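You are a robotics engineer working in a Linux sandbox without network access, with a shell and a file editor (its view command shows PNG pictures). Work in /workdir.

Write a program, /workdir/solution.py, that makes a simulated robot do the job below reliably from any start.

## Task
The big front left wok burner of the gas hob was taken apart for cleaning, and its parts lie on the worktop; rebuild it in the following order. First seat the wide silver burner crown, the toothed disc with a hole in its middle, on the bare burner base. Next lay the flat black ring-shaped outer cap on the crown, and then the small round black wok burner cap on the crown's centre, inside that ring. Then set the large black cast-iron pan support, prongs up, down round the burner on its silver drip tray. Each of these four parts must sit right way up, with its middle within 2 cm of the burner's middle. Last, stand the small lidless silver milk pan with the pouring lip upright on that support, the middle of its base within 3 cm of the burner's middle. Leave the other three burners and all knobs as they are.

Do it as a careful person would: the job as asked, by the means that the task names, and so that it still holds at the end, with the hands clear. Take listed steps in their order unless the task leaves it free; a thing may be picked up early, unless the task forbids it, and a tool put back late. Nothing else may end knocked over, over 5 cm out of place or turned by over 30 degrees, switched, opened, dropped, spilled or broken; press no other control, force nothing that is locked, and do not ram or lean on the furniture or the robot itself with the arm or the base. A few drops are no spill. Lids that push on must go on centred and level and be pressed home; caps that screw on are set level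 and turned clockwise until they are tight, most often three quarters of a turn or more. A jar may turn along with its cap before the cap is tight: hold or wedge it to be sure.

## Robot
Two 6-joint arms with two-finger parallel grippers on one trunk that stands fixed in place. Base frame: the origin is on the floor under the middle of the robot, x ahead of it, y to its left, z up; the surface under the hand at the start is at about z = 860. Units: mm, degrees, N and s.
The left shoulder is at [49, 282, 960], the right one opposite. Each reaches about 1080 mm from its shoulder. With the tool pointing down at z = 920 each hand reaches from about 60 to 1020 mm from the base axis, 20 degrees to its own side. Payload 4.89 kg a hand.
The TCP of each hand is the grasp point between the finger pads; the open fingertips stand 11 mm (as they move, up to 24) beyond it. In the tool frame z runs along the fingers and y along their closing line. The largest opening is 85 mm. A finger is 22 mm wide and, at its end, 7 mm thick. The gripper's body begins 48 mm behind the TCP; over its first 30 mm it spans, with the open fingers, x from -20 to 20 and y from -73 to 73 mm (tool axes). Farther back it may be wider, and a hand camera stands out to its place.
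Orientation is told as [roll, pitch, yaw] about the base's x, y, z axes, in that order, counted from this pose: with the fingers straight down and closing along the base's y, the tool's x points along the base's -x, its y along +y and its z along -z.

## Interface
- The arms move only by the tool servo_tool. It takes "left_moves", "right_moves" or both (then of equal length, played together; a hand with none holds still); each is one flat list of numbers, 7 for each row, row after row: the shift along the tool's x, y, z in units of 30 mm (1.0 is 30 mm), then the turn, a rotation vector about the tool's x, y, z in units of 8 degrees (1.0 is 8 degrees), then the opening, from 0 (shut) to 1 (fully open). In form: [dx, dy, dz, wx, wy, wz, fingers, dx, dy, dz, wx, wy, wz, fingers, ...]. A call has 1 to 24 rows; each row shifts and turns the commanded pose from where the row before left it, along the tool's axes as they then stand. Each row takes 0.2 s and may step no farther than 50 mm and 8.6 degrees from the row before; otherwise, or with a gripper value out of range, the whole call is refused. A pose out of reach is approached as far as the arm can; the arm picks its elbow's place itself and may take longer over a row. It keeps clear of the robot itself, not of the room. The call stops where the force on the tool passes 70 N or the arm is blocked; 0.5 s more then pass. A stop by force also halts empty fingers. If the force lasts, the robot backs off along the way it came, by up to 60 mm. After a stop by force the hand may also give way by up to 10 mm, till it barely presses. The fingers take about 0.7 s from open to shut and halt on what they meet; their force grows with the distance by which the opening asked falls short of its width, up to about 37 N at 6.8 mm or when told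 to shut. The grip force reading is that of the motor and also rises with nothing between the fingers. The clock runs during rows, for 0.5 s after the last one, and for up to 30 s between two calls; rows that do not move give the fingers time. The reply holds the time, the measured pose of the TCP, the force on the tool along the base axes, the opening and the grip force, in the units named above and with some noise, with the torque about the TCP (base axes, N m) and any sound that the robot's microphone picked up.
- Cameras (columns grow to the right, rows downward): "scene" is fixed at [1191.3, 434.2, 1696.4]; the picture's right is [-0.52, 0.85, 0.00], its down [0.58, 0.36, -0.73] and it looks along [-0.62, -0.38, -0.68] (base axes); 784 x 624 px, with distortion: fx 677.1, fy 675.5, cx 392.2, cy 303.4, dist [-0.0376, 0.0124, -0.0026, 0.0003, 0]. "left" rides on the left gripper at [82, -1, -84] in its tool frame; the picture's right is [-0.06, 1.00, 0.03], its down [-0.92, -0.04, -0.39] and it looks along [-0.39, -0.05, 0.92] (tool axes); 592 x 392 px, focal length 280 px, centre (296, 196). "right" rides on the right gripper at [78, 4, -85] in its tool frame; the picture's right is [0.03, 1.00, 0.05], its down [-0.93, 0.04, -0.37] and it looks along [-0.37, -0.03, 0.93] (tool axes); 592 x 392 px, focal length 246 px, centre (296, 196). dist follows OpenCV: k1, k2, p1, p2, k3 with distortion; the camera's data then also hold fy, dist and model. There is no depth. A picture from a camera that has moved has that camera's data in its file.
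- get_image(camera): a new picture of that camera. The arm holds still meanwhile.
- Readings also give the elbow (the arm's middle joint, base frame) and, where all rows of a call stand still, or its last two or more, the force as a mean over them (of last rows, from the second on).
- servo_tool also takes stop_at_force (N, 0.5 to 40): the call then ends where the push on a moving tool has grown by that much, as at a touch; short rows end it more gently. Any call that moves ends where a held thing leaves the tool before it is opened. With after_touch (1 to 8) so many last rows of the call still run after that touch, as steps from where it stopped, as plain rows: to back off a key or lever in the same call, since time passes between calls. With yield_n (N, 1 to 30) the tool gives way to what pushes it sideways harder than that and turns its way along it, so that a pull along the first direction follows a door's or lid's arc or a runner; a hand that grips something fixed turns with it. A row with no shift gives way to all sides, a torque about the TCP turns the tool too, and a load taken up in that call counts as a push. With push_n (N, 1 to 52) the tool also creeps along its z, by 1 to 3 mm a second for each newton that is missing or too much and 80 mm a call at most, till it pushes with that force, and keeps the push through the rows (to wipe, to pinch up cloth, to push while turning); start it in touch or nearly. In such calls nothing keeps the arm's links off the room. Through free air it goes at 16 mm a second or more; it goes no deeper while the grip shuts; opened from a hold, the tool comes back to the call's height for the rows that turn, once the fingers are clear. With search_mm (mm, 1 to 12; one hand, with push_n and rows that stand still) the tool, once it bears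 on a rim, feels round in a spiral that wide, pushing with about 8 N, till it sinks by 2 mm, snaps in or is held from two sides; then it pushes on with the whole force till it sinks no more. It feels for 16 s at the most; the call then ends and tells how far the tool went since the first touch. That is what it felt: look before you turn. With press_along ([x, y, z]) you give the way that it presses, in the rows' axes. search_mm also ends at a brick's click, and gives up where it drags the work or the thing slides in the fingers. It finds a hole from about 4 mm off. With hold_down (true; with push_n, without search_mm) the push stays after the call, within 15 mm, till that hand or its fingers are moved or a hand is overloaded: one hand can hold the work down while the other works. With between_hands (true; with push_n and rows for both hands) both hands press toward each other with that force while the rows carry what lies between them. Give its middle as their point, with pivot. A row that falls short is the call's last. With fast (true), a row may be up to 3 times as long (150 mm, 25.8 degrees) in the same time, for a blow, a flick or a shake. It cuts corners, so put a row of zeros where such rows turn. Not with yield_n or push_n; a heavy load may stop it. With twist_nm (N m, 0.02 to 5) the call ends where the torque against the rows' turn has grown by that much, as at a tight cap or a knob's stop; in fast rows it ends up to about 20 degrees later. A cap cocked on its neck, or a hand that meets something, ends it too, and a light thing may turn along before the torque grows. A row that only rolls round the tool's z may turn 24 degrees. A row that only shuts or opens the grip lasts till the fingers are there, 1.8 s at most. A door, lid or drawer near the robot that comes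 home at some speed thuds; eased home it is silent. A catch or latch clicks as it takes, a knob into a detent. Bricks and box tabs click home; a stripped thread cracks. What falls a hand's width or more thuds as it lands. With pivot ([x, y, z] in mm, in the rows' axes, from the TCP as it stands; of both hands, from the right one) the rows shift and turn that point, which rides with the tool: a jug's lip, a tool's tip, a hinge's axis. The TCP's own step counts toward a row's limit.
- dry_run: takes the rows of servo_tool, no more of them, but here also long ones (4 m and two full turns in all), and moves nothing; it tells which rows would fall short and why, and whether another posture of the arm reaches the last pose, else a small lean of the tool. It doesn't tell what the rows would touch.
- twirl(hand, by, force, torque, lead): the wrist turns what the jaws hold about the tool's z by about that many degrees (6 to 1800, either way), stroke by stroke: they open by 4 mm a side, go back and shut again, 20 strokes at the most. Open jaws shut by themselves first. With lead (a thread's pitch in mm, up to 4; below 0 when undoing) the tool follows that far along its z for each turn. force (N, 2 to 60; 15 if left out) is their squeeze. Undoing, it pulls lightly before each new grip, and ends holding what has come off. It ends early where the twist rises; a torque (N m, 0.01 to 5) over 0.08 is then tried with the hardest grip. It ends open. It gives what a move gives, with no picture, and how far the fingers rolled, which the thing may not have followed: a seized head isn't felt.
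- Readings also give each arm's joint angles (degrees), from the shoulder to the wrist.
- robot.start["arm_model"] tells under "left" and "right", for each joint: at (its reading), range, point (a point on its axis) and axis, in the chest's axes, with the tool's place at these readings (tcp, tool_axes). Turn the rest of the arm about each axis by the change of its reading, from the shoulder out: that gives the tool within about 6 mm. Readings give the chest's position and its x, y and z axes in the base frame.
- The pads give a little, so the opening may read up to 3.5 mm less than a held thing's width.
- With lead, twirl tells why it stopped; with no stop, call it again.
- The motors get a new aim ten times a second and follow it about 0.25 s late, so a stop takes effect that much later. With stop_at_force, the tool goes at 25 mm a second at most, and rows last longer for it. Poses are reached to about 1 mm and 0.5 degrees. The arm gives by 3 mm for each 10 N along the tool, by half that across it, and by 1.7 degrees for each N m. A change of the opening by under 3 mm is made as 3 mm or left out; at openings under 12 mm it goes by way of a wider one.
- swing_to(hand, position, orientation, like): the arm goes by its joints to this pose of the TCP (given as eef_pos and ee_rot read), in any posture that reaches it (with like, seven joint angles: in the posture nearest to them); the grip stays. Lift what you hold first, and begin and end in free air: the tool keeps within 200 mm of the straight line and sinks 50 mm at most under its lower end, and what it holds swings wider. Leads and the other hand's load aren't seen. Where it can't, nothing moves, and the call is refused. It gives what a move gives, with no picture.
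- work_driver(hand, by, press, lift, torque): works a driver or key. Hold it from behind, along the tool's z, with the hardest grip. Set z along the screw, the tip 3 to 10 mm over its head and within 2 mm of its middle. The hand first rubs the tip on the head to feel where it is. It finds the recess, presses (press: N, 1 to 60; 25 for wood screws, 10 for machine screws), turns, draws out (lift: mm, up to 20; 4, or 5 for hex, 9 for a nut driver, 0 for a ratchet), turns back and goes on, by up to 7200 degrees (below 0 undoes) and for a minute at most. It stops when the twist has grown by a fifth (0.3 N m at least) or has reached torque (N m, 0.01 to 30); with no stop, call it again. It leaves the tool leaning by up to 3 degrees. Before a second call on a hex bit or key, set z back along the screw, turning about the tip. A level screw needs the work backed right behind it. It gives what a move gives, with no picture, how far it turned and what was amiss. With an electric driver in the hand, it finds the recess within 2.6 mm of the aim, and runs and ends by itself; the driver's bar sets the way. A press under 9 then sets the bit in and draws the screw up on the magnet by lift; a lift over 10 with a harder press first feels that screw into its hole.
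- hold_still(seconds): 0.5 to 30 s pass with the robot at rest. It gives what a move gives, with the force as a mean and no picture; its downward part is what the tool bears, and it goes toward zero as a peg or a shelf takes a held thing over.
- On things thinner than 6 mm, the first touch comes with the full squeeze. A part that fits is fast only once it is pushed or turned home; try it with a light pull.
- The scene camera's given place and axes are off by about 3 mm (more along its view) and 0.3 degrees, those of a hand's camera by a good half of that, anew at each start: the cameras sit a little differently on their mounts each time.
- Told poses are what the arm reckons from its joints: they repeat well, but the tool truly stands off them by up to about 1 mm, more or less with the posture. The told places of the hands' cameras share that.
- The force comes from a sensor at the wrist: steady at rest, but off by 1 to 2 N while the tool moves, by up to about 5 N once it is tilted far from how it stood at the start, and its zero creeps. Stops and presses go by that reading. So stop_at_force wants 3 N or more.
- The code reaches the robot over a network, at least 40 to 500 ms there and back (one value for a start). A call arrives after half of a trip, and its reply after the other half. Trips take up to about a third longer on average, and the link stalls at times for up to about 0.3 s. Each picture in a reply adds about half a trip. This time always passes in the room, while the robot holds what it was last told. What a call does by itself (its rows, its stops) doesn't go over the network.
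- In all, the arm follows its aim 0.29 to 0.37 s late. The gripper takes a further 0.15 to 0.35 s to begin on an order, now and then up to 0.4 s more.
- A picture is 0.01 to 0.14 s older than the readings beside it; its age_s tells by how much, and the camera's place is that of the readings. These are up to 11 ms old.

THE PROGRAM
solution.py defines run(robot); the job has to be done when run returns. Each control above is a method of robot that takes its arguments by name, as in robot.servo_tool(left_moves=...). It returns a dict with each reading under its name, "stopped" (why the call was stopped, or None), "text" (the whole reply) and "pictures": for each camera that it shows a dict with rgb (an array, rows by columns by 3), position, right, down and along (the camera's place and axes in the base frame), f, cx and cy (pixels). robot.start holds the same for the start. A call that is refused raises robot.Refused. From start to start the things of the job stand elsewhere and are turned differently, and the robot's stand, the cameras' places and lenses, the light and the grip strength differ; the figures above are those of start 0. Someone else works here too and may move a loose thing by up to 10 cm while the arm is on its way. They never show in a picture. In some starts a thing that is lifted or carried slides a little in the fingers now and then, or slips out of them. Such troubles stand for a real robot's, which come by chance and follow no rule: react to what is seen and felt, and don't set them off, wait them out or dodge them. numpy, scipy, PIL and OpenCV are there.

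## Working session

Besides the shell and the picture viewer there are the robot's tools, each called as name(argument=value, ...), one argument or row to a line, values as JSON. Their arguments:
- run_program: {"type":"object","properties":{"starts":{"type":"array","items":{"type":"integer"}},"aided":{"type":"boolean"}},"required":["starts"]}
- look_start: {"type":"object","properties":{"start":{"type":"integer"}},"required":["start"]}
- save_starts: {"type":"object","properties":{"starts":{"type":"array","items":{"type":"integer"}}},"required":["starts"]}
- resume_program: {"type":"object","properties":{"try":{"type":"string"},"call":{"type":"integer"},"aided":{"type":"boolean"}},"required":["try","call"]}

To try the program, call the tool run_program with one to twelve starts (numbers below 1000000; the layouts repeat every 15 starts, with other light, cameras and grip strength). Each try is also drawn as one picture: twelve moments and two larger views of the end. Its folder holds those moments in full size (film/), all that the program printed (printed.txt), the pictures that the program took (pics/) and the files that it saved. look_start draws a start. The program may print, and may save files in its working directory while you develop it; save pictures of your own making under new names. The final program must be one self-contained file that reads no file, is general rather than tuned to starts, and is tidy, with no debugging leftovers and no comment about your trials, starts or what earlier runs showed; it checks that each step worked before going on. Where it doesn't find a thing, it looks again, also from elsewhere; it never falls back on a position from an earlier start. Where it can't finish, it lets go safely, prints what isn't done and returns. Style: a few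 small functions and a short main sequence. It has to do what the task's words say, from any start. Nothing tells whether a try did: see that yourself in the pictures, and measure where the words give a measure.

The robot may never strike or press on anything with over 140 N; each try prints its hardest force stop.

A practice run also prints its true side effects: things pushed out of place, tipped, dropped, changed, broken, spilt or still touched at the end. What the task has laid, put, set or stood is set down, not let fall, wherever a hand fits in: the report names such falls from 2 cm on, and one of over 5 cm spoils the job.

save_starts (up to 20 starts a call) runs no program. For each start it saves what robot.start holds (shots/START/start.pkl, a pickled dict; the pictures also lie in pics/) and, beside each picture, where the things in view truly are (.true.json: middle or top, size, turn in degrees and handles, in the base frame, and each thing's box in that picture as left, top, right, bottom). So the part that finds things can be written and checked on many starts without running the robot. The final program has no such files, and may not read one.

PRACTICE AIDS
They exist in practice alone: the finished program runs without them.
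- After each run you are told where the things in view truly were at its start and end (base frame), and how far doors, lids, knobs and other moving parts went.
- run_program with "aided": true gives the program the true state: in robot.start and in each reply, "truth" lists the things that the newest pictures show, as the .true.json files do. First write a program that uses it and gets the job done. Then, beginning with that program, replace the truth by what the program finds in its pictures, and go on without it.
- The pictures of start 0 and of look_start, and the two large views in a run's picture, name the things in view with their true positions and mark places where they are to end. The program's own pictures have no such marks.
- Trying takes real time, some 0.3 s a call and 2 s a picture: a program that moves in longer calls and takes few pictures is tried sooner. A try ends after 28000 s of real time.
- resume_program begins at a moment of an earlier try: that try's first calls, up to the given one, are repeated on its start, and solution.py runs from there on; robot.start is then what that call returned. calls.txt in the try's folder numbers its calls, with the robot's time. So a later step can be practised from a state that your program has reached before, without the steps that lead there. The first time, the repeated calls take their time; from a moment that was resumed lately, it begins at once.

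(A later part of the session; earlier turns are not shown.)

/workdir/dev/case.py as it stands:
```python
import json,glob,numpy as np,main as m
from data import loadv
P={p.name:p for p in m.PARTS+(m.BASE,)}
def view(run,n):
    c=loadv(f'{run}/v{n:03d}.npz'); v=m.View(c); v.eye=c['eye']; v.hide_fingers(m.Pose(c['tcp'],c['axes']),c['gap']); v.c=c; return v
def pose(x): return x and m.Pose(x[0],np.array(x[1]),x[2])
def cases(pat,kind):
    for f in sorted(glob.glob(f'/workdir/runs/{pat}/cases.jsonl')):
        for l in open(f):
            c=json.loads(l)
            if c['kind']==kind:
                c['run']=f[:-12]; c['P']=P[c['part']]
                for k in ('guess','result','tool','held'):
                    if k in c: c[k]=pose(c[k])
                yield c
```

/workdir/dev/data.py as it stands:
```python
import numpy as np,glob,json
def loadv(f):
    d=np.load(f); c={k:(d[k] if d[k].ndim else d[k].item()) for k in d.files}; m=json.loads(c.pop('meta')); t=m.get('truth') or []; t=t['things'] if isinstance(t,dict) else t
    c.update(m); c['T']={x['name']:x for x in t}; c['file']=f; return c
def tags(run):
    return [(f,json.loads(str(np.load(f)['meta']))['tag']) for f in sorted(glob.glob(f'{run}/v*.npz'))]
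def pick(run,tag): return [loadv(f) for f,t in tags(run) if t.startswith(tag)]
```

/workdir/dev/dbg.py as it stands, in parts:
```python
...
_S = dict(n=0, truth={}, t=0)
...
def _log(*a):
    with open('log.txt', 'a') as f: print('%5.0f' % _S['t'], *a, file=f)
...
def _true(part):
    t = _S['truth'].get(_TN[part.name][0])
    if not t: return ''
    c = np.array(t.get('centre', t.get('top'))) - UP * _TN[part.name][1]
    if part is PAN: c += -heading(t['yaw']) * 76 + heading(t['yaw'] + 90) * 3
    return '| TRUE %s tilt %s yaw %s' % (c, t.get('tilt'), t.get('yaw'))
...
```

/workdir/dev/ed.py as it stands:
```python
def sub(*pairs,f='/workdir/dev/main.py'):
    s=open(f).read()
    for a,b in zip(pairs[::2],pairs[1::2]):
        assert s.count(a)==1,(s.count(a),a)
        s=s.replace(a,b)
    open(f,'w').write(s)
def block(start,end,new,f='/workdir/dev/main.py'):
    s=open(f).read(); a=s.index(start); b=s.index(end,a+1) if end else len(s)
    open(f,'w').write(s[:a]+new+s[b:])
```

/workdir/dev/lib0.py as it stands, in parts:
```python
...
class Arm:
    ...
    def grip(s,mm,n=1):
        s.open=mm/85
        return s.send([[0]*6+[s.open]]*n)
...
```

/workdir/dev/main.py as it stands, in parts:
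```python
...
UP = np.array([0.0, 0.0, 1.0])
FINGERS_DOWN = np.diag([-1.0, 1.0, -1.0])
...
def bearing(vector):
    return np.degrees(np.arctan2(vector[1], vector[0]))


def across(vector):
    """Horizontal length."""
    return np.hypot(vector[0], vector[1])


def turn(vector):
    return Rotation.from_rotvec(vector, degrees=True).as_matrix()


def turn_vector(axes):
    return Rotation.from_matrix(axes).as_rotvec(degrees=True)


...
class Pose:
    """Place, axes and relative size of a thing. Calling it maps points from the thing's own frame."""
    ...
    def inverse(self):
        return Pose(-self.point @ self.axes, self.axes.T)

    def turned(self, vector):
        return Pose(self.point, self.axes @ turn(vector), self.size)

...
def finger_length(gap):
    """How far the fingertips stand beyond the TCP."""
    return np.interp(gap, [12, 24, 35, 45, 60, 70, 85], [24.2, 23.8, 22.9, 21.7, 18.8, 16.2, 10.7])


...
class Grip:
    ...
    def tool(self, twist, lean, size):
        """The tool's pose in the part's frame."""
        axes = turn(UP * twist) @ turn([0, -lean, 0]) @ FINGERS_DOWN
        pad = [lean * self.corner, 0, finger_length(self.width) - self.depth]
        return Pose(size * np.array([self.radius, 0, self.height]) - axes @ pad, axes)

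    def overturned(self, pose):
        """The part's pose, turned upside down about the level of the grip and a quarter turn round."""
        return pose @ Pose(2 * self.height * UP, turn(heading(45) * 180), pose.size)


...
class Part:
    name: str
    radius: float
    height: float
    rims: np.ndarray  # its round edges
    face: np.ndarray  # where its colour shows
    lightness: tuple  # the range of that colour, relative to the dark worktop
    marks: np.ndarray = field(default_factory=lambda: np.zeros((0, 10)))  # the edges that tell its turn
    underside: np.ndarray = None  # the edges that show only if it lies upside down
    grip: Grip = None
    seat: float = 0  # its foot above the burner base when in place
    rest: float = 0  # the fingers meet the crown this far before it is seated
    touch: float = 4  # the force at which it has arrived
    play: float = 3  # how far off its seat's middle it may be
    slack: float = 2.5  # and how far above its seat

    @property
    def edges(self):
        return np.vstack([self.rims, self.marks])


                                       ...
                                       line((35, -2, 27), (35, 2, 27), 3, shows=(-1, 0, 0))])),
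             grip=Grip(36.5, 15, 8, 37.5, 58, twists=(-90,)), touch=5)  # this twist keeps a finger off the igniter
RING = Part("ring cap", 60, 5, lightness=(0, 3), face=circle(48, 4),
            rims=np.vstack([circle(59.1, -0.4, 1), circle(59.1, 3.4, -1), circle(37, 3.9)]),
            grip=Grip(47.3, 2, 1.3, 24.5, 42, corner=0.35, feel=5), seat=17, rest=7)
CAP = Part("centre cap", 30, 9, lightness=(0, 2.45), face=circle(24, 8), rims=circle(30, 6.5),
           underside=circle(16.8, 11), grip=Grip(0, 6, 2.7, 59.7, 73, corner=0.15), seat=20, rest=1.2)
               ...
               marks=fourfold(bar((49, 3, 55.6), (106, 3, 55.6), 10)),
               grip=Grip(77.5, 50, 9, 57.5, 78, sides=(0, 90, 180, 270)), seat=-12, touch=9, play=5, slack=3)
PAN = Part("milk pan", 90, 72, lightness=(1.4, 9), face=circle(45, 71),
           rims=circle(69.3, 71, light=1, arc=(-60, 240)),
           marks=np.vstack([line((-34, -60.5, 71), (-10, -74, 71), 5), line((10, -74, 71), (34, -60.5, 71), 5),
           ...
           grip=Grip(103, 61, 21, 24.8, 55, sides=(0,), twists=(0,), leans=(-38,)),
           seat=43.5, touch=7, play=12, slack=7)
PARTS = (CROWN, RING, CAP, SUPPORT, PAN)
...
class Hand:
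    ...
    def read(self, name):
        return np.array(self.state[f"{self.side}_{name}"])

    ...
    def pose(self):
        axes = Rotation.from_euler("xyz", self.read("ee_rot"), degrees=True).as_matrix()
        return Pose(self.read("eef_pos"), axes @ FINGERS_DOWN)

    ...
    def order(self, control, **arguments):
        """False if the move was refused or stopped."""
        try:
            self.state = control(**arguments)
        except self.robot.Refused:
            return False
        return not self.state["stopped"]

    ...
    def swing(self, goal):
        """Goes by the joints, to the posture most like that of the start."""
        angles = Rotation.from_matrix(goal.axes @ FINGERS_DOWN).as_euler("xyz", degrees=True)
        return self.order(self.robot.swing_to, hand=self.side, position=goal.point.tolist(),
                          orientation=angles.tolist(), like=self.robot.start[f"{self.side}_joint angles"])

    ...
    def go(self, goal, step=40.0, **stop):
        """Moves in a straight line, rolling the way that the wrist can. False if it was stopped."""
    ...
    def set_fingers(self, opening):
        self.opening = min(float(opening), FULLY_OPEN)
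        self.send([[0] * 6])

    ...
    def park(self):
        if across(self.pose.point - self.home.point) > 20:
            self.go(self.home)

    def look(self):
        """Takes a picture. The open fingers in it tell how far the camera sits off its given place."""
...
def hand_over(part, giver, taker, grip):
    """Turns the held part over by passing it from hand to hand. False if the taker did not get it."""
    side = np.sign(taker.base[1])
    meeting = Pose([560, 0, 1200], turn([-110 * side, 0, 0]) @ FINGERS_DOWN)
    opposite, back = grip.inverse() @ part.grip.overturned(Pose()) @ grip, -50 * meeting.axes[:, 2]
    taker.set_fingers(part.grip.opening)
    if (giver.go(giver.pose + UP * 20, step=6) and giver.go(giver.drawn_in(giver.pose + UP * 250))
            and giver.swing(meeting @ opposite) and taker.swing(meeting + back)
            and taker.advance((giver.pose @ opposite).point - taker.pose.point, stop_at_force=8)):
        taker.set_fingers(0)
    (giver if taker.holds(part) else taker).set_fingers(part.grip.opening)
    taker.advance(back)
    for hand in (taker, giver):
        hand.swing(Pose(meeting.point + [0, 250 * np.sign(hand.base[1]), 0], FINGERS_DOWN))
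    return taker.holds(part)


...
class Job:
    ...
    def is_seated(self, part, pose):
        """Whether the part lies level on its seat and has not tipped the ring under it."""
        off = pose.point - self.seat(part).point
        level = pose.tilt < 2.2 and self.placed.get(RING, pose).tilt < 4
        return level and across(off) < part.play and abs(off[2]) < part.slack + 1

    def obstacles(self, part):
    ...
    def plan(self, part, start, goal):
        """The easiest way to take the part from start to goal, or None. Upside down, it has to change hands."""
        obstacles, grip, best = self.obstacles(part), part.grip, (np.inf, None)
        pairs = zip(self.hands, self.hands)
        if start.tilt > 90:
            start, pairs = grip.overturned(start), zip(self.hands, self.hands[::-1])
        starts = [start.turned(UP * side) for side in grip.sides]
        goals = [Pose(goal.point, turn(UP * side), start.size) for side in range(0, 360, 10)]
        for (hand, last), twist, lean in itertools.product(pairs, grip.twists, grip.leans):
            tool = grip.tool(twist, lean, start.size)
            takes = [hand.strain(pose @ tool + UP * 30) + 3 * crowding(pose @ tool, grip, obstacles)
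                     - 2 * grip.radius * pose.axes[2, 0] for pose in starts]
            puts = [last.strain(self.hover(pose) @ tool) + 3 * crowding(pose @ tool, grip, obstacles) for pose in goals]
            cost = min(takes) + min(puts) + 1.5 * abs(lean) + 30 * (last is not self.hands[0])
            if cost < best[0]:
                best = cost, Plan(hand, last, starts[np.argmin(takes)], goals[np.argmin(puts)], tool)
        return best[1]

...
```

resume_program(
  try="016_start9",
  call=245,
  aided=true,
)

```text
start 9: the program ran to its end; ended at 617 s after 112 calls; force stops 0; side effects: none; picture: runs/019_start9/film.png
truly, at the start (base frame, mm): wok burner crown middle [574.0, 144.0, 865.0], turned -1.0 degrees; wok burner base top [904.0, 201.0, 920.0], turned -88.0 degrees; ring-shaped outer burner cap middle [635.0, -60.0, 852.0], turned -64.0 degrees; wok burner head top [574.0, 144.0, 870.0], turned -1.0 degrees; wok burner cap middle [501.0, -354.0, 855.0], turned -69.0 degrees; large pan support middle [507.0, 423.0, 878.0], turned 128.0 degrees; wok burner drip tray top [904.0, 201.0, 908.0], turned -88.0 degrees; milk pan middle [685.0, -491.0, 900.0], turned -75.0 degrees; wok burner top [507.0, 423.0, 906.0], turned 129.0 degrees; small burner knob middle [828.0, -147.0, 929.0], turned to 0.0 degrees (shut 0.0, open 180.0); small burner knob top middle [828.0, -147.0, 916.0], slid to -0.0 (shut 0.0, open 3.0); back right burner knob middle [825.0, -86.0, 929.0], turned to 0.0 degrees (shut 0.0, open 180.0); back right burner knob top middle [825.0, -86.0, 916.0], slid to -0.0 (shut 0.0, open 3.0); back left burner knob middle [823.0, -25.0, 929.0], turned to 0.0 degrees (shut 0.0, open 180.0); back left burner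 knob top middle [823.0, -25.0, 916.0], slid to -0.0 (shut 0.0, open 3.0); wok burner knob middle [821.0, 36.0, 929.0], turned to 0.0 degrees (shut 0.0, open 180.0)
truly, at the end (base frame, mm): wok burner crown middle [904.0, 201.0, 935.0], turned 54.0 degrees; wok burner base top [904.0, 201.0, 920.0], turned -88.0 degrees; ring-shaped outer burner cap middle [904.0, 201.0, 940.0], turned 55.0 degrees; wok burner head top [904.0, 201.0, 940.0], turned 54.0 degrees; wok burner cap middle [904.0, 200.0, 945.0], turned 30.0 degrees; large pan support middle [507.0, 423.0, 878.0], turned 128.0 degrees; wok burner drip tray top [904.0, 201.0, 908.0], turned -88.0 degrees; milk pan middle [685.0, -491.0, 900.0], turned -75.0 degrees; wok burner top [507.0, 423.0, 906.0], turned 129.0 degrees; measuring jug middle [552.0, -715.0, 923.0], turned -142.0 degrees; sponge middle [513.0, 745.0, 867.0]
truly, parts that move: small burner knob turns from 0 (shut) to 180 (open) degrees: 0 at the start, 0 to 0 on the way, 0 at the end; small burner knob top slides from 0 (shut) to 3 (open) mm: -0 at the start, -0 to -0 on the way, -0 at the end; back right burner knob turns from 0 (shut) to 180 (open) degrees: 0 at the start, 0 to 0 on the way, 0 at the end; back right burner knob top slides from 0 (shut) to 3 (open) mm: -0 at the start, -0 to -0 on the way, -0 at the end; back left burner knob turns from 0 (shut) to 180 (open) degrees: 0 at the start, 0 to 0 on the way, 0 at the end; back left burner knob top slides from 0 (shut) to 3 (open) mm: -0 at the start, -0 to -0 on the way, -0 at the end; wok burner knob turns from 0 (shut) to 180 (open) degrees: 0 at the start, 0 to 0 on the way, 0 at the end; battery drawer slides from 0 (shut) to 82 (open) mm: 0 at the start, 0 to 0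 on the way, 0 at the end
end 617.0 s, 31 pictures
```

```bash
cd /workdir && grep -v "sighted\|SHORT" runs/019_start9/log.txt | cut -c1-215
```

```text
  460  measure v8 centre cap [ 530.2 -335.5  861.2] tilt 179.3 yaw 90 size 0.997 sh 0.98 | TRUE [ 529.  -336.   850.5] tilt 180 yaw -120.0
  460  plan centre cap ('right', 'sides -90 -90 lean 0 twist 90') goal [903.2 200.7 940.5]
  466    pre v10 [-0.8 -0.2  0.2] 0.96
  473      slow end - aim [-0.1 -0.3 -0.2] F [0.9 0.4 0.5]
  475    held v11 [ 529.3 -335.4  849.5] tilt 0.5 yaw -90 size 0.997 slid [ 0.1  0.3 -0.3] [ 0.1 -0.4  0. ] sh 0.72 0.73 0.73 0.56 | TRUE [ 530.  -336.   850.5] tilt 180 yaw -120.0
  475    take True gap 59.5 N 25.5 off [-0.7 -0.2 -0.1]
  480      stop row 4 (right hand): the held thing left the tool; the commanded  [ 528.8 -335.7 1026.7] F [ 0.4 -0.3  0.1] gap 0.0
  486      swing left True [ 560.   249.5 1200.1] [ 4.2  3.3  0.  78.2 81.3 90.1  4.4] gap 73.3
  487      swing right True [ 560.1 -249.6 1200.1] [ 4.1  3.2  0.  78.3 81.3 90.   4.2] gap 0.0
  498  measure v12 centre cap [ 531.8 -336.6  860.6] tilt 179.2 yaw -0 size 0.997 sh 0.98 | TRUE [ 531.  -337.   850.5] tilt 180 yaw -120.0
  498  plan centre cap ('right', 'sides -90 -90 lean 0 twist 90') goal [903.2 200.7 940.5]
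  501    pre v14 [-0.7 -0.   0.5] 0.94
  508      slow end - aim [0.5 0.  0.4] F [ 0.3 -0.1  1.6]
  510    held v15 [ 530.4 -336.8  849.2] tilt 0.6 yaw -90 size 0.997 slid [ 1.3 -0.2 -0.1] [-0.2  0.1  0. ] sh 0.74 0.73 0.72 0.58 | TRUE [ 531.  -337.   850.5] tilt 180 yaw -120.0
  510    take True gap 59.5 N 25.5 off [-0.2 -0.   0.5]
  517      swing right False [ 558.5 -235.2 1132. ] [  2.1  -6.3   0.  103.4 113.3  82.4 -23.8] gap 23.9
  517      stop ght hand): the held thing left the tool; the commanded pose is n [ 558.5 -235.2 1132. ] F [-0.1  0.7  0.8] gap 23.9
  523      swing left True [ 560.1  251.2 1200. ] [ 3.9  3.   0.  78.5 81.6 89.9  3.7] gap 73.3
  525      swing right True [ 560.8 -250.  1200.1] [ 4.   3.2  0.  78.3 81.5 89.9  3.8] gap 0.0
  536  measure v16 centre cap None sh 0.30 | TRUE [ 663.  -163.   850.5] tilt 0 yaw 0.0
  566  measure v25 centre cap [ 663.7 -162.7  850.4] tilt 0.6 yaw 0 size 1.002 sh 0.97 | TRUE [ 663.  -163.   850.5] tilt 0 yaw 0.0
  566  plan centre cap ('left', 'sides -120 -90 lean 0 twist 90') goal [903.2 200.7 940.5]
  580    pre v27 [-1.1 -0.2 -0.2] 0.95
  587      slow end - aim [-0.1 -0.2 -0.3] F [0.4 0.6 0.4]
  589    held v28 [ 662.1 -163.3  850.9] tilt 0.5 yaw -120 size 1.002 slid [ 0.2 -0.2 -0.6] [ 0.5 -0.4  0. ] sh 0.97 0.97 0.97 0.97 | TRUE [ 663.  -163.   850.5] tilt 0 yaw 0.0
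  589    take True gap 59.5 N 25.8 off [-1.1 -0.5 -0.1]
  599    held v29 [903.3 201.1 965.7] tilt 2.1 yaw -90 size 1.002 slid [-0.   0.9 -0.9] [-2.3 -0.5  0. ] sh 0.67 0.75 0.76 0.68 | TRUE [904.  201.  964.5] tilt 1 yaw 30.0
  605      stop row 12 (left hand): the force on the tool changed by as much as  [903.8 200.5 964.2] F [0.5 0.7 1.5] gap 59.5
  605      slow end - aim [ 0.1 -0.1  6.3] F [0.5 0.7 1.5]
  612  measure v30 centre cap [903.2 200.1 940.6] tilt 0.4 yaw -90 size 1.002 sh 0.75 | TRUE [904.  200.  940.5] tilt 0 yaw 30.0
  612  measure v30 ring cap [903.2 201.  937.4] tilt 0.1 yaw -0 size 1.000 sh 0.84 | TRUE [904.  201.  937.9] tilt 0 yaw 55.0
  612 SEATED centre cap [ 0.  -0.5  0.1] tilt 0.4
```

View /workdir/runs/019_start9/film.png

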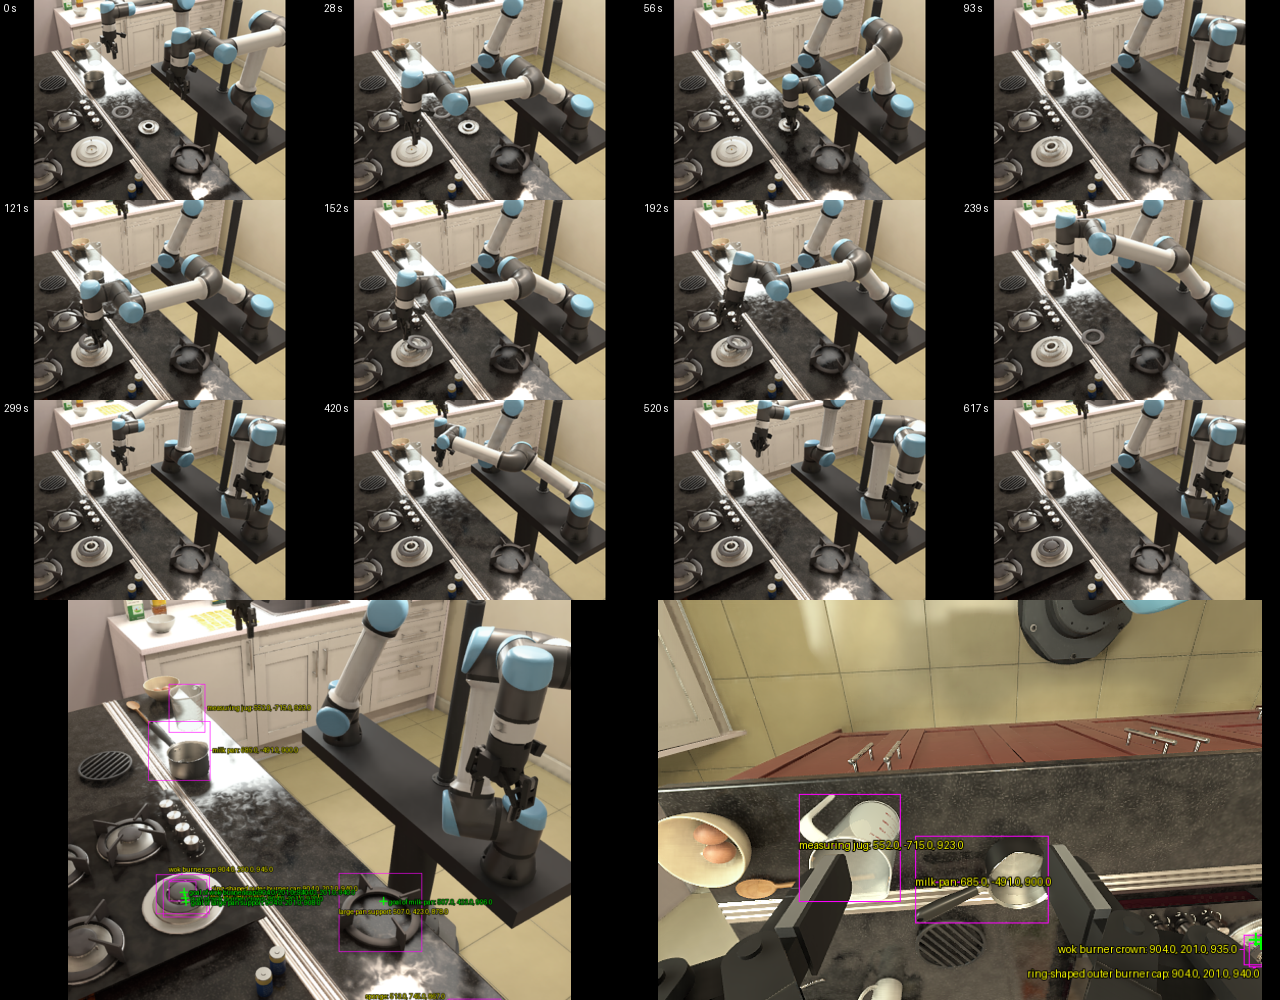

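```bash
cd /workdir/dev && cat > t_flip.py <<'E'

# harness: turns the ring over twice and the cap once, each in its place
_todo = {RING: 2, CAP: 1}; _plan = Job.plan
def plan(j, part, s, g):
    if _todo.get(part):
        _todo[part] -= 1; _log('DROP flip')
        if s.tilt > 90: s = part.grip.overturned(s)
        return _plan(j, part, part.grip.overturned(s), s)
    return _plan(j, part, s, g)
Job.plan = plan
PARTS = PARTS[:3]
E
cat main.py dbg.py t_flip.py > ../solution.py
```

```text
(no output)
```

run_program(
  starts=[28],
  aided=true,
)

```text
start 28: the program ran to its end; ended at 390 s after 199 calls; force stops 0; side effects: none; picture: runs/020_start28/film.png
truly, at the start (base frame, mm): wok burner crown middle [629.0, 145.0, 864.0], turned 176.0 degrees; wok burner base top [909.0, 206.0, 920.0], turned -86.0 degrees; ring-shaped outer burner cap middle [650.0, -151.0, 852.0], turned -9.0 degrees; wok burner head top [629.0, 145.0, 870.0], turned 176.0 degrees; wok burner cap middle [500.0, -275.0, 854.0], turned -154.0 degrees; large pan support middle [582.0, 404.0, 878.0], turned 72.0 degrees; wok burner drip tray top [909.0, 206.0, 908.0], turned -86.0 degrees; milk pan middle [559.0, -506.0, 899.0], turned -86.0 degrees; wok burner top [582.0, 404.0, 905.0], turned 73.0 degrees; battery drawer middle [822.0, 212.0, 866.0], slid to 0.0 (shut 0.0, open 82.0); battery middle [777.0, 471.0, 881.0], turned -46.0 degrees
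truly, at the end (base frame, mm): wok burner crown middle [909.0, 206.0, 934.0], turned -108.0 degrees; wok burner base top [909.0, 206.0, 920.0], turned -86.0 degrees; ring-shaped outer burner cap middle [909.0, 207.0, 940.0], turned 57.0 degrees; wok burner head top [909.0, 206.0, 940.0], turned -108.0 degrees; wok burner cap middle [910.0, 206.0, 944.0], turned -83.0 degrees; large pan support middle [582.0, 404.0, 878.0], turned 72.0 degrees; wok burner drip tray top [909.0, 206.0, 908.0], turned -86.0 degrees; milk pan middle [559.0, -506.0, 899.0], turned -86.0 degrees; wok burner top [582.0, 404.0, 905.0], turned 73.0 degrees; sponge middle [484.0, 649.0, 866.0]; measuring jug middle [609.0, -783.0, 922.0], turned -119.0 degrees
truly, parts that move: battery drawer slides from 0 (shut) to 82 (open) mm: 0 at the start, 0 to 0 on the way, 0 at the end; small burner knob turns from 0 (shut) to 180 (open) degrees: 0 at the start, 0 to 0 on the way, 0 at the end; back right burner knob turns from 0 (shut) to 180 (open) degrees: 0 at the start, 0 to 0 on the way, 0 at the end; small burner knob top slides from 0 (shut) to 3 (open) mm: -0 at the start, -0 to -0 on the way, -0 at the end; back right burner knob top slides from 0 (shut) to 3 (open) mm: -0 at the start, -0 to -0 on the way, -0 at the end; back left burner knob turns from 0 (shut) to 180 (open) degrees: 0 at the start, 0 to 0 on the way, 0 at the end; back left burner knob top slides from 0 (shut) to 3 (open) mm: -0 at the start, -0 to -0 on the way, -0 at the end; wok burner knob turns from 0 (shut) to 180 (open) degrees: 0 at the start, 0 to 0 on the way, 0 at the end
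end 390.4 s, 42 pictures
```

```bash
cd /workdir && sed -n '/DROP/,$p' runs/020_start28/log.txt | grep -v "sighted\|SHORT\|pre v\|take True" | sed -E 's/ yaw [-0-9.]+//g; s/ size [0-9.]+//; s/ +/ /g' | cut -c1-170 | grep -v "swing.* -\?2[45][0-9]\.[0-9]\? 1[12]"
```

```text
 87 DROP flip
 87 plan ring cap ('right', 'sides 105 60 lean 0 twist -90') goal [ 649.3 -150.1 848.8]
 99 stop row 11 (right hand): the force on the tool changed by as much as [ 636.6 -106.1 871.9] F [0.7 0.2 0.6] gap 42.2
 99 slow end - aim [-0.2 -0.8 2.9] F [0.7 0.2 0.6]
 101 held v20 [ 648.9 -151.1 847.8] tilt 0.3 slid [-0.1 0.5 0.7] [ 1. -0.1 -0. ] sh 0.68 0.70 0.68 0.68 | TRUE [ 649. -151. 849.9] tilt 0
 110 swing right True [ 512.5 -25.6 1259.7] [ 4.1 -2.9 0. 101.9 110. 20.5 -78.1] gap 24.3
 110 refused it found no way there; nothing moved
 103 swing left False [ 378.7 557.4 1232.1] [-46. -21.1 0. 93.7 72.5 90.1 -45.8] gap 41.9
 103 stop REFUSED [ 378.7 557.4 1232.1] F [-0.1 -0.1 -0.2] gap 41.9
 145 stop row 11 (right hand): the force on the tool changed by as much as [ 637. -105.8 874.2] F [ 0.6 0.7 -1.3] gap 24.3
 145 slow end - aim [-0.1 -1.1 6.2] F [ 0.6 0.7 -1.3]
 157 measure v21 ring cap [ 648.7 -150.2 848.7] tilt 1.0 sh 0.93 | TRUE [ 649. -151. 849.9] tilt 0
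 157 DROP flip
 157 plan ring cap ('right', 'sides 105 60 lean 0 twist -90') goal [ 648.7 -150.2 848.7]
 169 stop row 13 (right hand): the force on the tool changed by as much as [ 636.7 -105.9 871.9] F [0.8 0. 0.4] gap 42.2
 169 slow end - aim [ 0.7 -0.4 3. ] F [0.8 0. 0.4]
 172 held v24 [ 648.5 -151.2 847.4] tilt 0.3 slid [0.2 0.1 1. ] [1.4 0.1 0. ] sh 0.66 0.67 0.64 0.67 | TRUE [ 649. -151. 849.9] tilt 0
 180 swing right True [ 512.6 -26.1 1259.6] [ 4.1 -3. 0. 102. 109.9 20.4 -78.4] gap 23.0
 180 refused it found no way there; nothing moved
 173 swing left False [ 380.7 559.5 1230.2] [-46. -20.8 0. 93.7 72.8 90.1 -45.8] gap 41.9
 173 stop REFUSED [ 380.7 559.5 1230.2] F [ 0.4 0.5 -0.1] gap 41.9
 215 stop row 12 (right hand): the force on the tool changed by as much as [ 637.2 -106.3 873.9] F [-0.6 -0.7 0.9] gap 23.0
 215 slow end - aim [ 0.7 -1.4 6. ] F [-0.6 -0.7 0.9]
 225 measure v25 ring cap [ 649. -150.1 848.8] tilt 0.6 sh 0.96 | TRUE [ 649. -151. 849.9] tilt 0
 225 plan ring cap ('left', 'sides 60 120 lean 0 twist -90') goal [908.3 206.8 937.2]
 244 stop row 11 (left hand): the force on the tool changed by as much as [ 672.4 -110.3 872.9] F [ 0.2 -0.6 0.3] gap 42.2
 244 slow end - aim [-0.4 0. 4.2] F [ 0.2 -0.6 0.3]
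 247 held v28 [ 648.9 -151.2 850.4] tilt 0.2 slid [-0.3 0.4 -0.8] [ 0.6 -0.4 -0. ] sh 0.84 0.84 0.83 0.83 | TRUE [ 649. -151. 849.9] tilt 0
 257 held v29 [908.6 207.5 964.5] tilt 0.6 slid [ 0.4 -0.1 0.1] [0. 0. 0.] sh 0.82 0.82 0.56 0.58 | TRUE [909. 207. 963.9] tilt 0
 263 stop row 12 (left hand): the force on the tool changed by as much as [885.6 247.2 968.5] F [ 0.2 -0.1 0.1] gap 25.6
 263 slow end - aim [ 0.4 -0.3 5.9] F [ 0.2 -0.1 0.1]
 270 measure v30 ring cap [908.2 206.6 937.6] tilt 0.4 sh 0.82 | TRUE [909. 206. 937.9] tilt 0
 270 SEATED ring cap [-0.5 0.3 0.4] tilt 0.4
 280 measure v32 centre cap [ 499.2 -273.8 849.1] tilt 3.3 sh 0.83 | TRUE [ 500. -275. 849.5] tilt 0
 280 DROP flip
 280 plan centre cap ('right', 'sides 90 40 lean 0 twist -90') goal [ 499.2 -273.8 849.1]
 291 slow end - aim [ 0.9 -0.4 -0.1] F [ 0.4 0. -0.2]
 294 held v35 [ 499.6 -274.7 848.6] tilt 1.8 slid [0.9 0.1 0.5] [ 0.8 1.3 -0. ] sh 0.78 0.71 0.57 0.60 | TRUE [ 500. -275. 850.5] tilt 0
 302 swing right True [ 560.4 -30.7 1211.3] [ 3.2 4.3 0. 101.3 114.3 20.2 -80.7] gap 59.2
 302 refused it found no way there; nothing moved
 295 swing left False [ 379.9 561.9 1227.8] [-46.7 -21.1 0. 94.3 73.2 89.6 -46.9] gap 73.3
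 295 stop REFUSED [ 379.9 561.9 1227.8] F [-0.1 -0.2 0. ] gap 73.3
 330 stop row 24 (right hand): the held thing left the tool; the commanded [ 499.6 -274.7 911.1] F [ 1. 0.4 -0.2] gap 48.3
 340 measure v36 centre cap [ 503.6 -246.5 848.5] tilt 2.0 sh 0.89 | TRUE [ 504. -248. 849.5] tilt 0
 340 plan centre cap ('left', 'sides -136 -60 lean 0 twist 90') goal [908.7 206.3 940.2]
 358 slow end - aim [-0.7 -0. 0.3] F [ 0.5 0.1 -0.3]
 360 held v39 [ 503.4 -247.8 850.6] tilt 0.6 slid [-0.1 -0.5 -1.4] [1.9 0.3 0. ] sh 0.92 0.88 0.92 0.60 | TRUE [ 503. -248. 850.5] tilt 0
 371 held v40 [908.8 206.6 963.7] tilt 3.4 slid [-0.7 -0.2 2.2] [ 1.3 -0.1 -0. ] sh 0.79 0.57 0.77 0.52 | TRUE [908. 206. 963.5] tilt 4
 377 stop row 10 (left hand): the force on the tool changed by as much as [909.8 205.6 965.6] F [0. 0.2 0.7] gap 60.2
 377 slow end - aim [1.6 0.3 8.1] F [0. 0.2 0.7]
 385 measure v41 centre cap [910.7 205.7 940.3] tilt 0.4 sh 0.78 | TRUE [910. 206. 939.5] tilt 0
 385 measure v41 ring cap [909. 206.5 937.4] tilt 0.5 sh 0.75 | TRUE [909. 207. 937.9] tilt 0
 385 SEATED centre cap [ 1.3 -0.6 0.1] tilt 0.4
```

```bash
cd /workdir && python - <<'E'
import glob,re,numpy as np,collections
np.set_printoptions(precision=1,suppress=True,linewidth=200)
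R={'crown':(56,0),'ring cap':(60,17),'centre cap':(30,20),'pan support':(106,-12),'milk pan':(90,43.5)}
D=collections.defaultdict(list); W=[]
for f in sorted(glob.glob('runs/0[12]*/log.txt')):
    z={}
    for l in open(f):
        x=re.search(r'measure v\d+ (.*?) \[(.*?)\] tilt (\S+) .*TRUE .* tilt (\w+)',l)
        if not x or 'None sh' in l: continue
        p=np.array([float(v) for v in x[2].split()]); n=x[1]; t=float(x[3])
        if n=='burner base': z['b']=p; continue
        if 'b' not in z: continue
        if n=='centre cap' and x[4]=='0' and p[2]<880: W.append(t)
        if np.hypot(*(p-z['b'])[:2])>8 or x[4]=='180': continue
        dz=p[2]-(z['b'] if n=='crown' else z['c'])[2]-R[n][1]
        if n=='crown': z['c']=p
        D[n,x[4]!='0'].append((dz+R[n][0]*np.sin(np.radians(t)),dz,t))
for k in sorted(D):
    a=np.array(sorted(D[k])); print(k,len(a),a.T if k[1] else (a.mean(0),a.std(0),a.min(0),a.max(0),a[-4:,0],np.sort(a[:,2])[-4:]))
print(np.sort(W)[-12:],len(W))
E
```

```text
('centre cap', False) 34 (array([0.6, 0.1, 0.8]), array([0.7, 0.6, 0.6]), array([-0.4, -0.8,  0.1]), array([2.3, 1.1, 3.1]), array([1.4, 1.4, 2. , 2.3]), array([1.5, 1.8, 2.4, 3.1]))
('centre cap', True) 5 [[3.1 5.5 5.5 6.1 6.7]
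 [1.6 3.  2.5 3.6 4.4]
 [2.8 4.8 5.8 4.8 4.4]]
('crown', False) 36 (array([1.2, 0.4, 0.8]), array([1. , 0.8, 0.5]), array([-0.9, -2.1,  0.1]), array([3.4, 2.1, 2. ]), array([2.8, 3.1, 3.4, 3.4]), array([1.4, 1.6, 1.9, 2. ]))
('milk pan', False) 22 (array([1.1, 0.1, 0.6]), array([1. , 0.8, 0.3]), array([-0.3, -0.9,  0.2]), array([3.9, 2.2, 1.1]), array([2.3, 2.4, 2.7, 3.9]), array([0.9, 0.9, 1. , 1.1]))
('pan support', False) 27 (array([0.6, 0.1, 0.3]), array([0.5, 0.5, 0.1]), array([-0.5, -0.7,  0.1]), array([1.5, 1. , 0.5]), array([1.3, 1.5, 1.5, 1.5]), array([0.4, 0.4, 0.4, 0.5]))
('ring cap', False) 36 (array([ 0.2, -0.2,  0.3]), array([0.6, 0.6, 0.1]), array([-1.5, -1.7,  0.1]), array([1.4, 1.1, 0.6]), array([1. , 1.1, 1.3, 1.4]), array([0.5, 0.6, 0.6, 0.6]))
('ring cap', True) 2 [[14.1 14.4]
 [ 6.6  6.8]
 [ 7.2  7.3]]
[0.8 0.8 0.8 0.9 0.9 0.9 1.1 1.3 1.5 1.5 2.  3.3] 46
```

```bash
cd /workdir/dev && python - <<'E'
from ed import *
sub('''    play: float = 3  # how far off its seat's middle it may be
    slack: float = 2.5  # and how far above its seat
''','''    slack: float = 2.5  # how far above its seat that may be
    play: float = 3  # how far off its seat's middle it may be seen
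    rise: float = 3  # and its rim off its height
''',
'''             grip=Grip(36.5, 15, 8, 37.5, 58, twists=(-90,)), touch=5)  # this twist keeps a finger off the igniter
''','''             grip=Grip(36.5, 15, 8, 37.5, 58, twists=(-90,)),  # this twist keeps a finger off the igniter
             touch=5, rise=4.2)
''',
'''               grip=Grip(77.5, 50, 9, 57.5, 78, sides=(0, 90, 180, 270)), seat=-12, touch=9, play=5, slack=3)
''','''               grip=Grip(77.5, 50, 9, 57.5, 78, sides=(0, 90, 180, 270)),
               seat=-12, touch=9, slack=3, play=5, rise=3.5)
''',
'touch=7, play=12, slack=7)','touch=7, slack=7, play=12, rise=9)',
'''        level = pose.tilt < 2.2 and self.placed.get(RING, pose).tilt < 4
        return level and across(off) < part.play and abs(off[2]) < part.slack + 1
''','''        rise = abs(off[2]) + part.radius * np.radians(pose.tilt)
        return across(off) < part.play and rise < part.rise and self.placed.get(RING, pose).tilt < 4
''',
'''        starts = [start.turned(UP * side) for side in grip.sides]
''','''        if part.radius * np.radians(start.tilt) < 2:  # too little to tell from level
            start = Pose(start.point, turn(UP * bearing(start.axes[:, 0])), start.size)
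        starts = [start.turned(UP * side) for side in grip.sides]
''',
'-50 * meeting.axes','-130 * meeting.axes')
E
cat > t_x.py <<'E'

def _run(robot):
    job = Job(robot); L, R = job.hands; R.opening = 0
    grip = CAP.grip.tool(-90, 0, 1)
    print(hand_over(CAP, R, L, grip)); L.look(); _log(_true(CAP), L.pose.point)
    L.go(L.pose + UP * -250); R.park()
    print(hand_over(CAP, L, R, grip)); R.look(); _log(_true(CAP), R.pose.point)
E
cat main.py dbg.py t_x.py > ../solution.py; grep -E " 29[34]\.[0-9] s" ../runs/020_start28/calls.txt
```

```text
150 293.5 s servo_tool
151 293.6 s get_image
```

resume_program(
  try="020_start28",
  call=150,
  aided=true,
)

```text
start 28: the program ran to its end; ended at 334 s after 22 calls; force stops 0; side effects: cap wok on the floor; cap wok was dropped, not set down; picture: runs/021_start28/film.png
truly, at the start (base frame, mm): wok burner crown middle [629.0, 145.0, 864.0], turned 176.0 degrees; wok burner base top [909.0, 206.0, 920.0], turned -86.0 degrees; ring-shaped outer burner cap middle [650.0, -151.0, 852.0], turned -9.0 degrees; wok burner head top [629.0, 145.0, 870.0], turned 176.0 degrees; wok burner cap middle [500.0, -275.0, 854.0], turned -154.0 degrees; large pan support middle [582.0, 404.0, 878.0], turned 72.0 degrees; wok burner drip tray top [909.0, 206.0, 908.0], turned -86.0 degrees; milk pan middle [559.0, -506.0, 899.0], turned -86.0 degrees; wok burner top [582.0, 404.0, 905.0], turned 73.0 degrees; battery drawer middle [822.0, 212.0, 866.0], slid to 0.0 (shut 0.0, open 82.0); battery middle [777.0, 471.0, 881.0], turned -46.0 degrees
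truly, at the end (base frame, mm): 
truly, parts that move: battery drawer slides from 0 (shut) to 82 (open) mm: 0 at the start, 0 to 0 on the way, 0 at the end; small burner knob turns from 0 (shut) to 180 (open) degrees: 0 at the start, 0 to 0 on the way, 0 at the end; back right burner knob turns from 0 (shut) to 180 (open) degrees: 0 at the start, 0 to 0 on the way, 0 at the end; small burner knob top slides from 0 (shut) to 3 (open) mm: -0 at the start, -0 to -0 on the way, -0 at the end; back right burner knob top slides from 0 (shut) to 3 (open) mm: -0 at the start, -0 to -0 on the way, -0 at the end; back left burner knob turns from 0 (shut) to 180 (open) degrees: 0 at the start, 0 to 0 on the way, 0 at the end; back left burner knob top slides from 0 (shut) to 3 (open) mm: -0 at the start, -0 to -0 on the way, -0 at the end; wok burner knob turns from 0 (shut) to 180 (open) degrees: 0 at the start, 0 to 0 on the way, 0 at the end
False
False
end 334.2 s, 2 pictures
```

```bash
cd /workdir && cut -c1-200 runs/021_start28/log.txt
```

```text
  300      swing right True [ 560.1  -30.5 1211.2] [  3.2   4.3   0.  101.4 114.5  20.1 -80.7] gap 59.2
  300      refused it found no way there; nothing moved
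  294      swing left False [ 380.   561.8 1227.9] [-46.4 -21.    0.   94.2  73.3  90.  -46.4] gap 73.3
  294      stop REFUSED [ 380.   561.8 1227.9] F [0.  0.3 0. ] gap 73.3
  307      swing left True [ 560.4  250.2 1199.7] [ 4.   3.1  0.  78.5 81.6 90.   4. ] gap 73.3
  310      swing right True [ 560.8 -250.  1200.2] [ 4.2  3.2  0.  78.4 81.7 90.2  4.1] gap 59.2
  310 | TRUE [ 557.  -250.  1177.5] tilt 4 yaw -153.0 [ 560.4  250.2 1199.7]
  316      stop row 11 (right hand): the held thing left the tool; the commanded [ 378.3 -560.  1228.7] F [ 0.3  0.  -0.1] gap 48.3
  325      swing left True [ 560.5   30.  1211.4] [  3.3   4.4   0.  101.1 114.1  20.3  99.3] gap 73.3
  325      refused it found no way there; nothing moved
  318      swing right False [ 378.4 -559.8 1228.9] [-46.6 -21.2   0.   94.1  72.8  89.8 -46.7] gap 73.3
  318      stop REFUSED [ 378.4 -559.8 1228.9] F [ 0.4  0.2 -0.1] gap 73.3
  331      swing right True [ 560.1 -251.2 1200.4] [ 3.9  3.1  0.  78.4 81.5 89.9  3.8] gap 73.3
  334      swing left True [ 559.6  249.6 1199.9] [ 4.1  3.1  0.  78.4 81.5 89.9  4.1] gap 73.3
  334  [ 560.1 -251.2 1200.4]
```

```bash
cd /workdir/dev && python - <<'E'
from case import *
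from data import loadv
np.set_printoptions(precision=1,suppress=True,linewidth=200)
prev=None; out=[]
for c in cases('0[12]*','held'):
    if c['P'] is not m.CAP: prev=None; continue
    d=loadv(f"{c['run']}/v{c['views'][0]:03d}.npz"); t=d['T'].get('wok burner cap')
    if not t: continue
    depth=m.finger_length(59.7)-c['tool'].inverse()(t['centre'])[2]   # tip past the cap's middle (=underside)
    cur=(c['run'],c['views'][0],depth,t['tilt'],d['gap'],t['centre'][2])
    if prev and prev[0]==cur[0] and prev[1]==cur[1]-1 and prev[5]<900: out.append('%s %s %.1f>%.1f t%d g%.1f>%.1f l%d'%(c['run'][-11:].replace('_start',':'),d['side'][0],prev[2],depth,t['tilt'],prev[4],d['gap'],180-c['tool'].tilt))
    prev=cur
print(' | '.join(out))
E
```

```text
011:33 l 2.5>2.7 t1 g59.5>59.5 l0 | 011:34 l 1.4>1.5 t1 g60.0>60.0 l0 | 011:35 l 1.8>1.5 t0 g59.5>59.5 l10 | 011:37 l 0.7>-1.6 t1 g59.5>59.2 l0 | 011:39 l 3.2>3.7 t4 g59.7>59.7 l5 | 011:40 l 1.0>1.6 t1 g60.1>59.7 l15 | 011:42 l 1.3>1.7 t0 g60.1>60.1 l14 | 011:45 l 2.4>1.6 t0 g60.1>59.6 l10 | 016:11 l 1.5>2.1 t1 g59.8>59.8 l0 | 016:11 l 0.3>0.2 t0 g59.5>59.5 l0 | 016:13 l 3.1>2.2 t1 g60.0>60.0 l0 | 016:13 l 2.0>2.0 t1 g60.0>60.0 l0 | 016:14 l 0.6>0.2 t0 g59.8>59.8 l5 | 016:14 l 1.3>-0.5 t1 g59.5>59.2 l9 | /016:3 l 0.4>0.9 t1 g59.5>59.5 l0 | /016:9 l 3.0>2.8 t179 g60.1>60.1 l5 | /017:1 l 1.4>1.9 t1 g60.0>60.0 l0 | 017:11 l 0.6>0.6 t0 g59.5>59.5 l0 | 017:11 l 1.0>1.2 t0 g59.5>59.5 l0 | 017:12 l 1.0>0.7 t1 g60.1>60.1 l0 | 017:12 l 0.8>0.8 t0 g60.1>60.1 l10 | /017:4 l 2.6>2.8 t0 g60.0>59.5 l0 | /019:9 l 1.4>1.6 t1 g59.5>59.5 l0 | 020:28 l 2.6>0.2 t4 g60.2>60.2 l0
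```

```bash
cd /workdir/dev && grep -h "take True gap \(59\|60\)" ../runs/020_start28/log.txt; python dig.py 010_start28; cat > t_x.py <<'E'

def _run(robot):
    job = Job(robot); L, R = job.hands; R.opening = 0
    def show():
        R.look(); t = _S['truth']['wok burner cap']; _log(R.pose.inverse()(t['centre']), t['tilt'], R.read('finger_gap'), R.read('finger_force'))
    show(); R.go(R.pose + UP * 20, 6); show()
    for i in range(4):
        R.order(robot.hold_still, seconds=6); show()
    R.go(R.pose + UP * 200); show()
    for lean in (110, 100, 70):
      for roll in (0, 90, -90, 150):
        g = Pose([560, 170, 1160], turn([-lean, 0, 0]) @ FINGERS_DOWN @ turn(UP * roll))
        s = L.pose; rows = [*((g.point - s.point) @ s.axes / 30), *(turn_vector(s.axes.T @ g.axes) / 8), 1]
        r = robot.dry_run(left_moves=[float(x) for x in rows]); _log(lean, roll, r['text'][:330].replace('\n', ' '))
E
cat main.py dbg.py t_x.py > ../solution.py
```

```text
  294    take True gap 59.2 N 46.5 off [ 1.3 -1.   0.1]
  360    take True gap 60.2 N 46.4 off [-0.  -0.9  0.6]
start28 P -0.7 crown | P -0.4 ring | P pre(v24 2.3 0.90) 1.1 centre | P 0.8 pan | PR slid(6,2°) -1.9 milk |
```

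resume_program(
  try="020_start28",
  call=150,
  aided=true,
)

```text
start 28: the program ran to its end; ended at 324 s after 25 calls; force stops 0; side effects: cap wok was dropped, not set down; wok burner cap was let fall 6 cm into its place; picture: runs/022_start28/film.png
truly, at the start (base frame, mm): wok burner crown middle [629.0, 145.0, 864.0], turned 176.0 degrees; wok burner base top [909.0, 206.0, 920.0], turned -86.0 degrees; ring-shaped outer burner cap middle [650.0, -151.0, 852.0], turned -9.0 degrees; wok burner head top [629.0, 145.0, 870.0], turned 176.0 degrees; wok burner cap middle [500.0, -275.0, 854.0], turned -154.0 degrees; large pan support middle [582.0, 404.0, 878.0], turned 72.0 degrees; wok burner drip tray top [909.0, 206.0, 908.0], turned -86.0 degrees; milk pan middle [559.0, -506.0, 899.0], turned -86.0 degrees; wok burner top [582.0, 404.0, 905.0], turned 73.0 degrees; battery drawer middle [822.0, 212.0, 866.0], slid to 0.0 (shut 0.0, open 82.0); battery middle [777.0, 471.0, 881.0], turned -46.0 degrees
truly, at the end (base frame, mm): wok burner crown middle [909.0, 206.0, 934.0], turned -108.0 degrees; wok burner base top [909.0, 206.0, 920.0], turned -86.0 degrees; ring-shaped outer burner cap middle [909.0, 207.0, 940.0], turned 57.0 degrees; wok burner head top [909.0, 206.0, 940.0], turned -108.0 degrees; wok burner cap middle [498.0, -292.0, 854.0], turned -153.0 degrees; large pan support middle [582.0, 404.0, 878.0], turned 72.0 degrees; wok burner drip tray top [909.0, 206.0, 908.0], turned -86.0 degrees; milk pan middle [559.0, -506.0, 899.0], turned -86.0 degrees; wok burner top [582.0, 404.0, 905.0], turned 73.0 degrees; small burner knob middle [845.0, -145.0, 929.0], turned to 0.0 degrees (shut 0.0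, open 180.0); small burner knob top middle [845.0, -145.0, 916.0], slid to -0.0 (shut 0.0, open 3.0); sponge middle [484.0, 649.0, 866.0]; back right burner knob middle [840.0, -84.0, 929.0], turned to 0.0 degrees (shut 0.0, open 180.0); back right burner knob top middle [840.0, -84.0, 916.0], slid to -0.0 (shut 0.0, open 3.0); back left burner knob middle [836.0, -23.0, 929.0], turned to 0.0 degrees (shut 0.0, open 180.0); back left burner knob top middle [836.0, -23.0, 916.0], slid to -0.0 (shut 0.0, open 3.0)
truly, parts that move: battery drawer slides from 0 (shut) to 82 (open) mm: 0 at the start, 0 to 0 on the way, 0 at the end; small burner knob top slides from 0 (shut) to 3 (open) mm: -0 at the start, -0 to -0 on the way, -0 at the end; small burner knob turns from 0 (shut) to 180 (open) degrees: 0 at the start, 0 to 0 on the way, 0 at the end; back right burner knob top slides from 0 (shut) to 3 (open) mm: -0 at the start, -0 to -0 on the way, -0 at the end; back right burner knob turns from 0 (shut) to 180 (open) degrees: 0 at the start, 0 to 0 on the way, 0 at the end; right middle cupboard door turns from 0 (shut) to 108 (open) degrees: 0 at the start, 0 to 0 on the way, 0 at the end; back left burner knob top slides from 0 (shut) to 3 (open) mm: -0 at the start, -0 to -0 on the way, -0 at the end; back left burner knob turns from 0 (shut) to 180 (open) degrees: 0 at the start, 0 to 0 on the way, 0 at the end
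end 323.2 s, 7 pictures
```

```bash
cd /workdir && cut -c1-360 runs/022_start28/log.txt
```

```text
    0 [ 1.3 -0.3 16.5] 0 59.2 47.1
  294 [ 1.8 -0.2 17.2] 0 59.2 46.6
  301 [ 1.8 -0.2 17.1] 0 59.2 47.2
  308 [ 1.8 -0.2 17.1] 0 59.2 46.1
  315 [ 1.7 -0.2 17.1] 0 59.2 46.5
  322 [ 1.8 -0.2 17.1] 0 59.2 45.9
  323      stop row 5 (right hand): the held thing left the tool; the commanded  [ 500.9 -276.2 1026. ] F [ 0.7  0.7 -0.6] gap 6.7
  323 [ 11.5 -19.7 171.2] 0 6.7 0.1
  323 110 0 every row is in reach
  323 110 90 left hand would fall short: row 1 (row 1: joint 6 at its end (1 is at the shoulder); short by 81.0 mm and 25.0 degrees; another posture of the arm reaches the last pose)
  323 110 -90 every row is in reach
  323 110 150 left hand would fall short: row 1 (row 1: joint 6 at its end (1 is at the shoulder); short by 126.0 mm and 48.0 degrees; another posture of the arm reaches the last pose)
  323 100 0 every row is in reach
  323 100 90 left hand would fall short: row 1 (row 1: joint 6 at its end (1 is at the shoulder); short by 39.0 mm and 13.0 degrees; another posture of the arm reaches the last pose)
  323 100 -90 every row is in reach
  323 100 150 left hand would fall short: row 1 (row 1: joint 6 at its end (1 is at the shoulder); short by 102.0 mm and 39.0 degrees; another posture of the arm reaches the last pose)
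  323 70 0 every row is in reach
  323 70 90 every row is in reach
  323 70 -90 every row is in reach
  323 70 150 left hand would fall short: row 1 (row 1: joint 6 at its end (1 is at the shoulder); short by 14.0 mm and 6.0 degrees; another posture of the arm reaches the last pose)
```

```bash
cd /workdir/dev && cat > t_x.py <<'E'

def _run(robot):
    job = Job(robot); L, R = job.hands; R.opening = 0
    ready = Pose([560, 250, 1200], FINGERS_DOWN)
    for name, ax in [('110', turn([-110, 0, 0])), ('110 r-90', turn([-110, 0, 0]) @ turn(UP * 90)), ('110 r90', turn([-110, 0, 0]) @ turn(UP * -90))] + [('fwd30 r%d' % r, turn(UP * 30) @ turn([-90, 0, 0]) @ turn(UP * r)) for r in (0, 90, -90)] + [('back30 r%d' % r, turn(UP * -30) @ turn([-90, 0, 0]) @ turn(UP * r)) for r in (0, 90, -90)]:
        g = Pose([560, 0, 1200], ax @ FINGERS_DOWN); g += -130 * g.axes[:, 2]
        L.swing(ready); _log(name); L.swing(g)
    L.swing(ready)
    R.set_fingers(80)
E
cat main.py dbg.py t_x.py > ../solution.py
```

```text
(no output)
```

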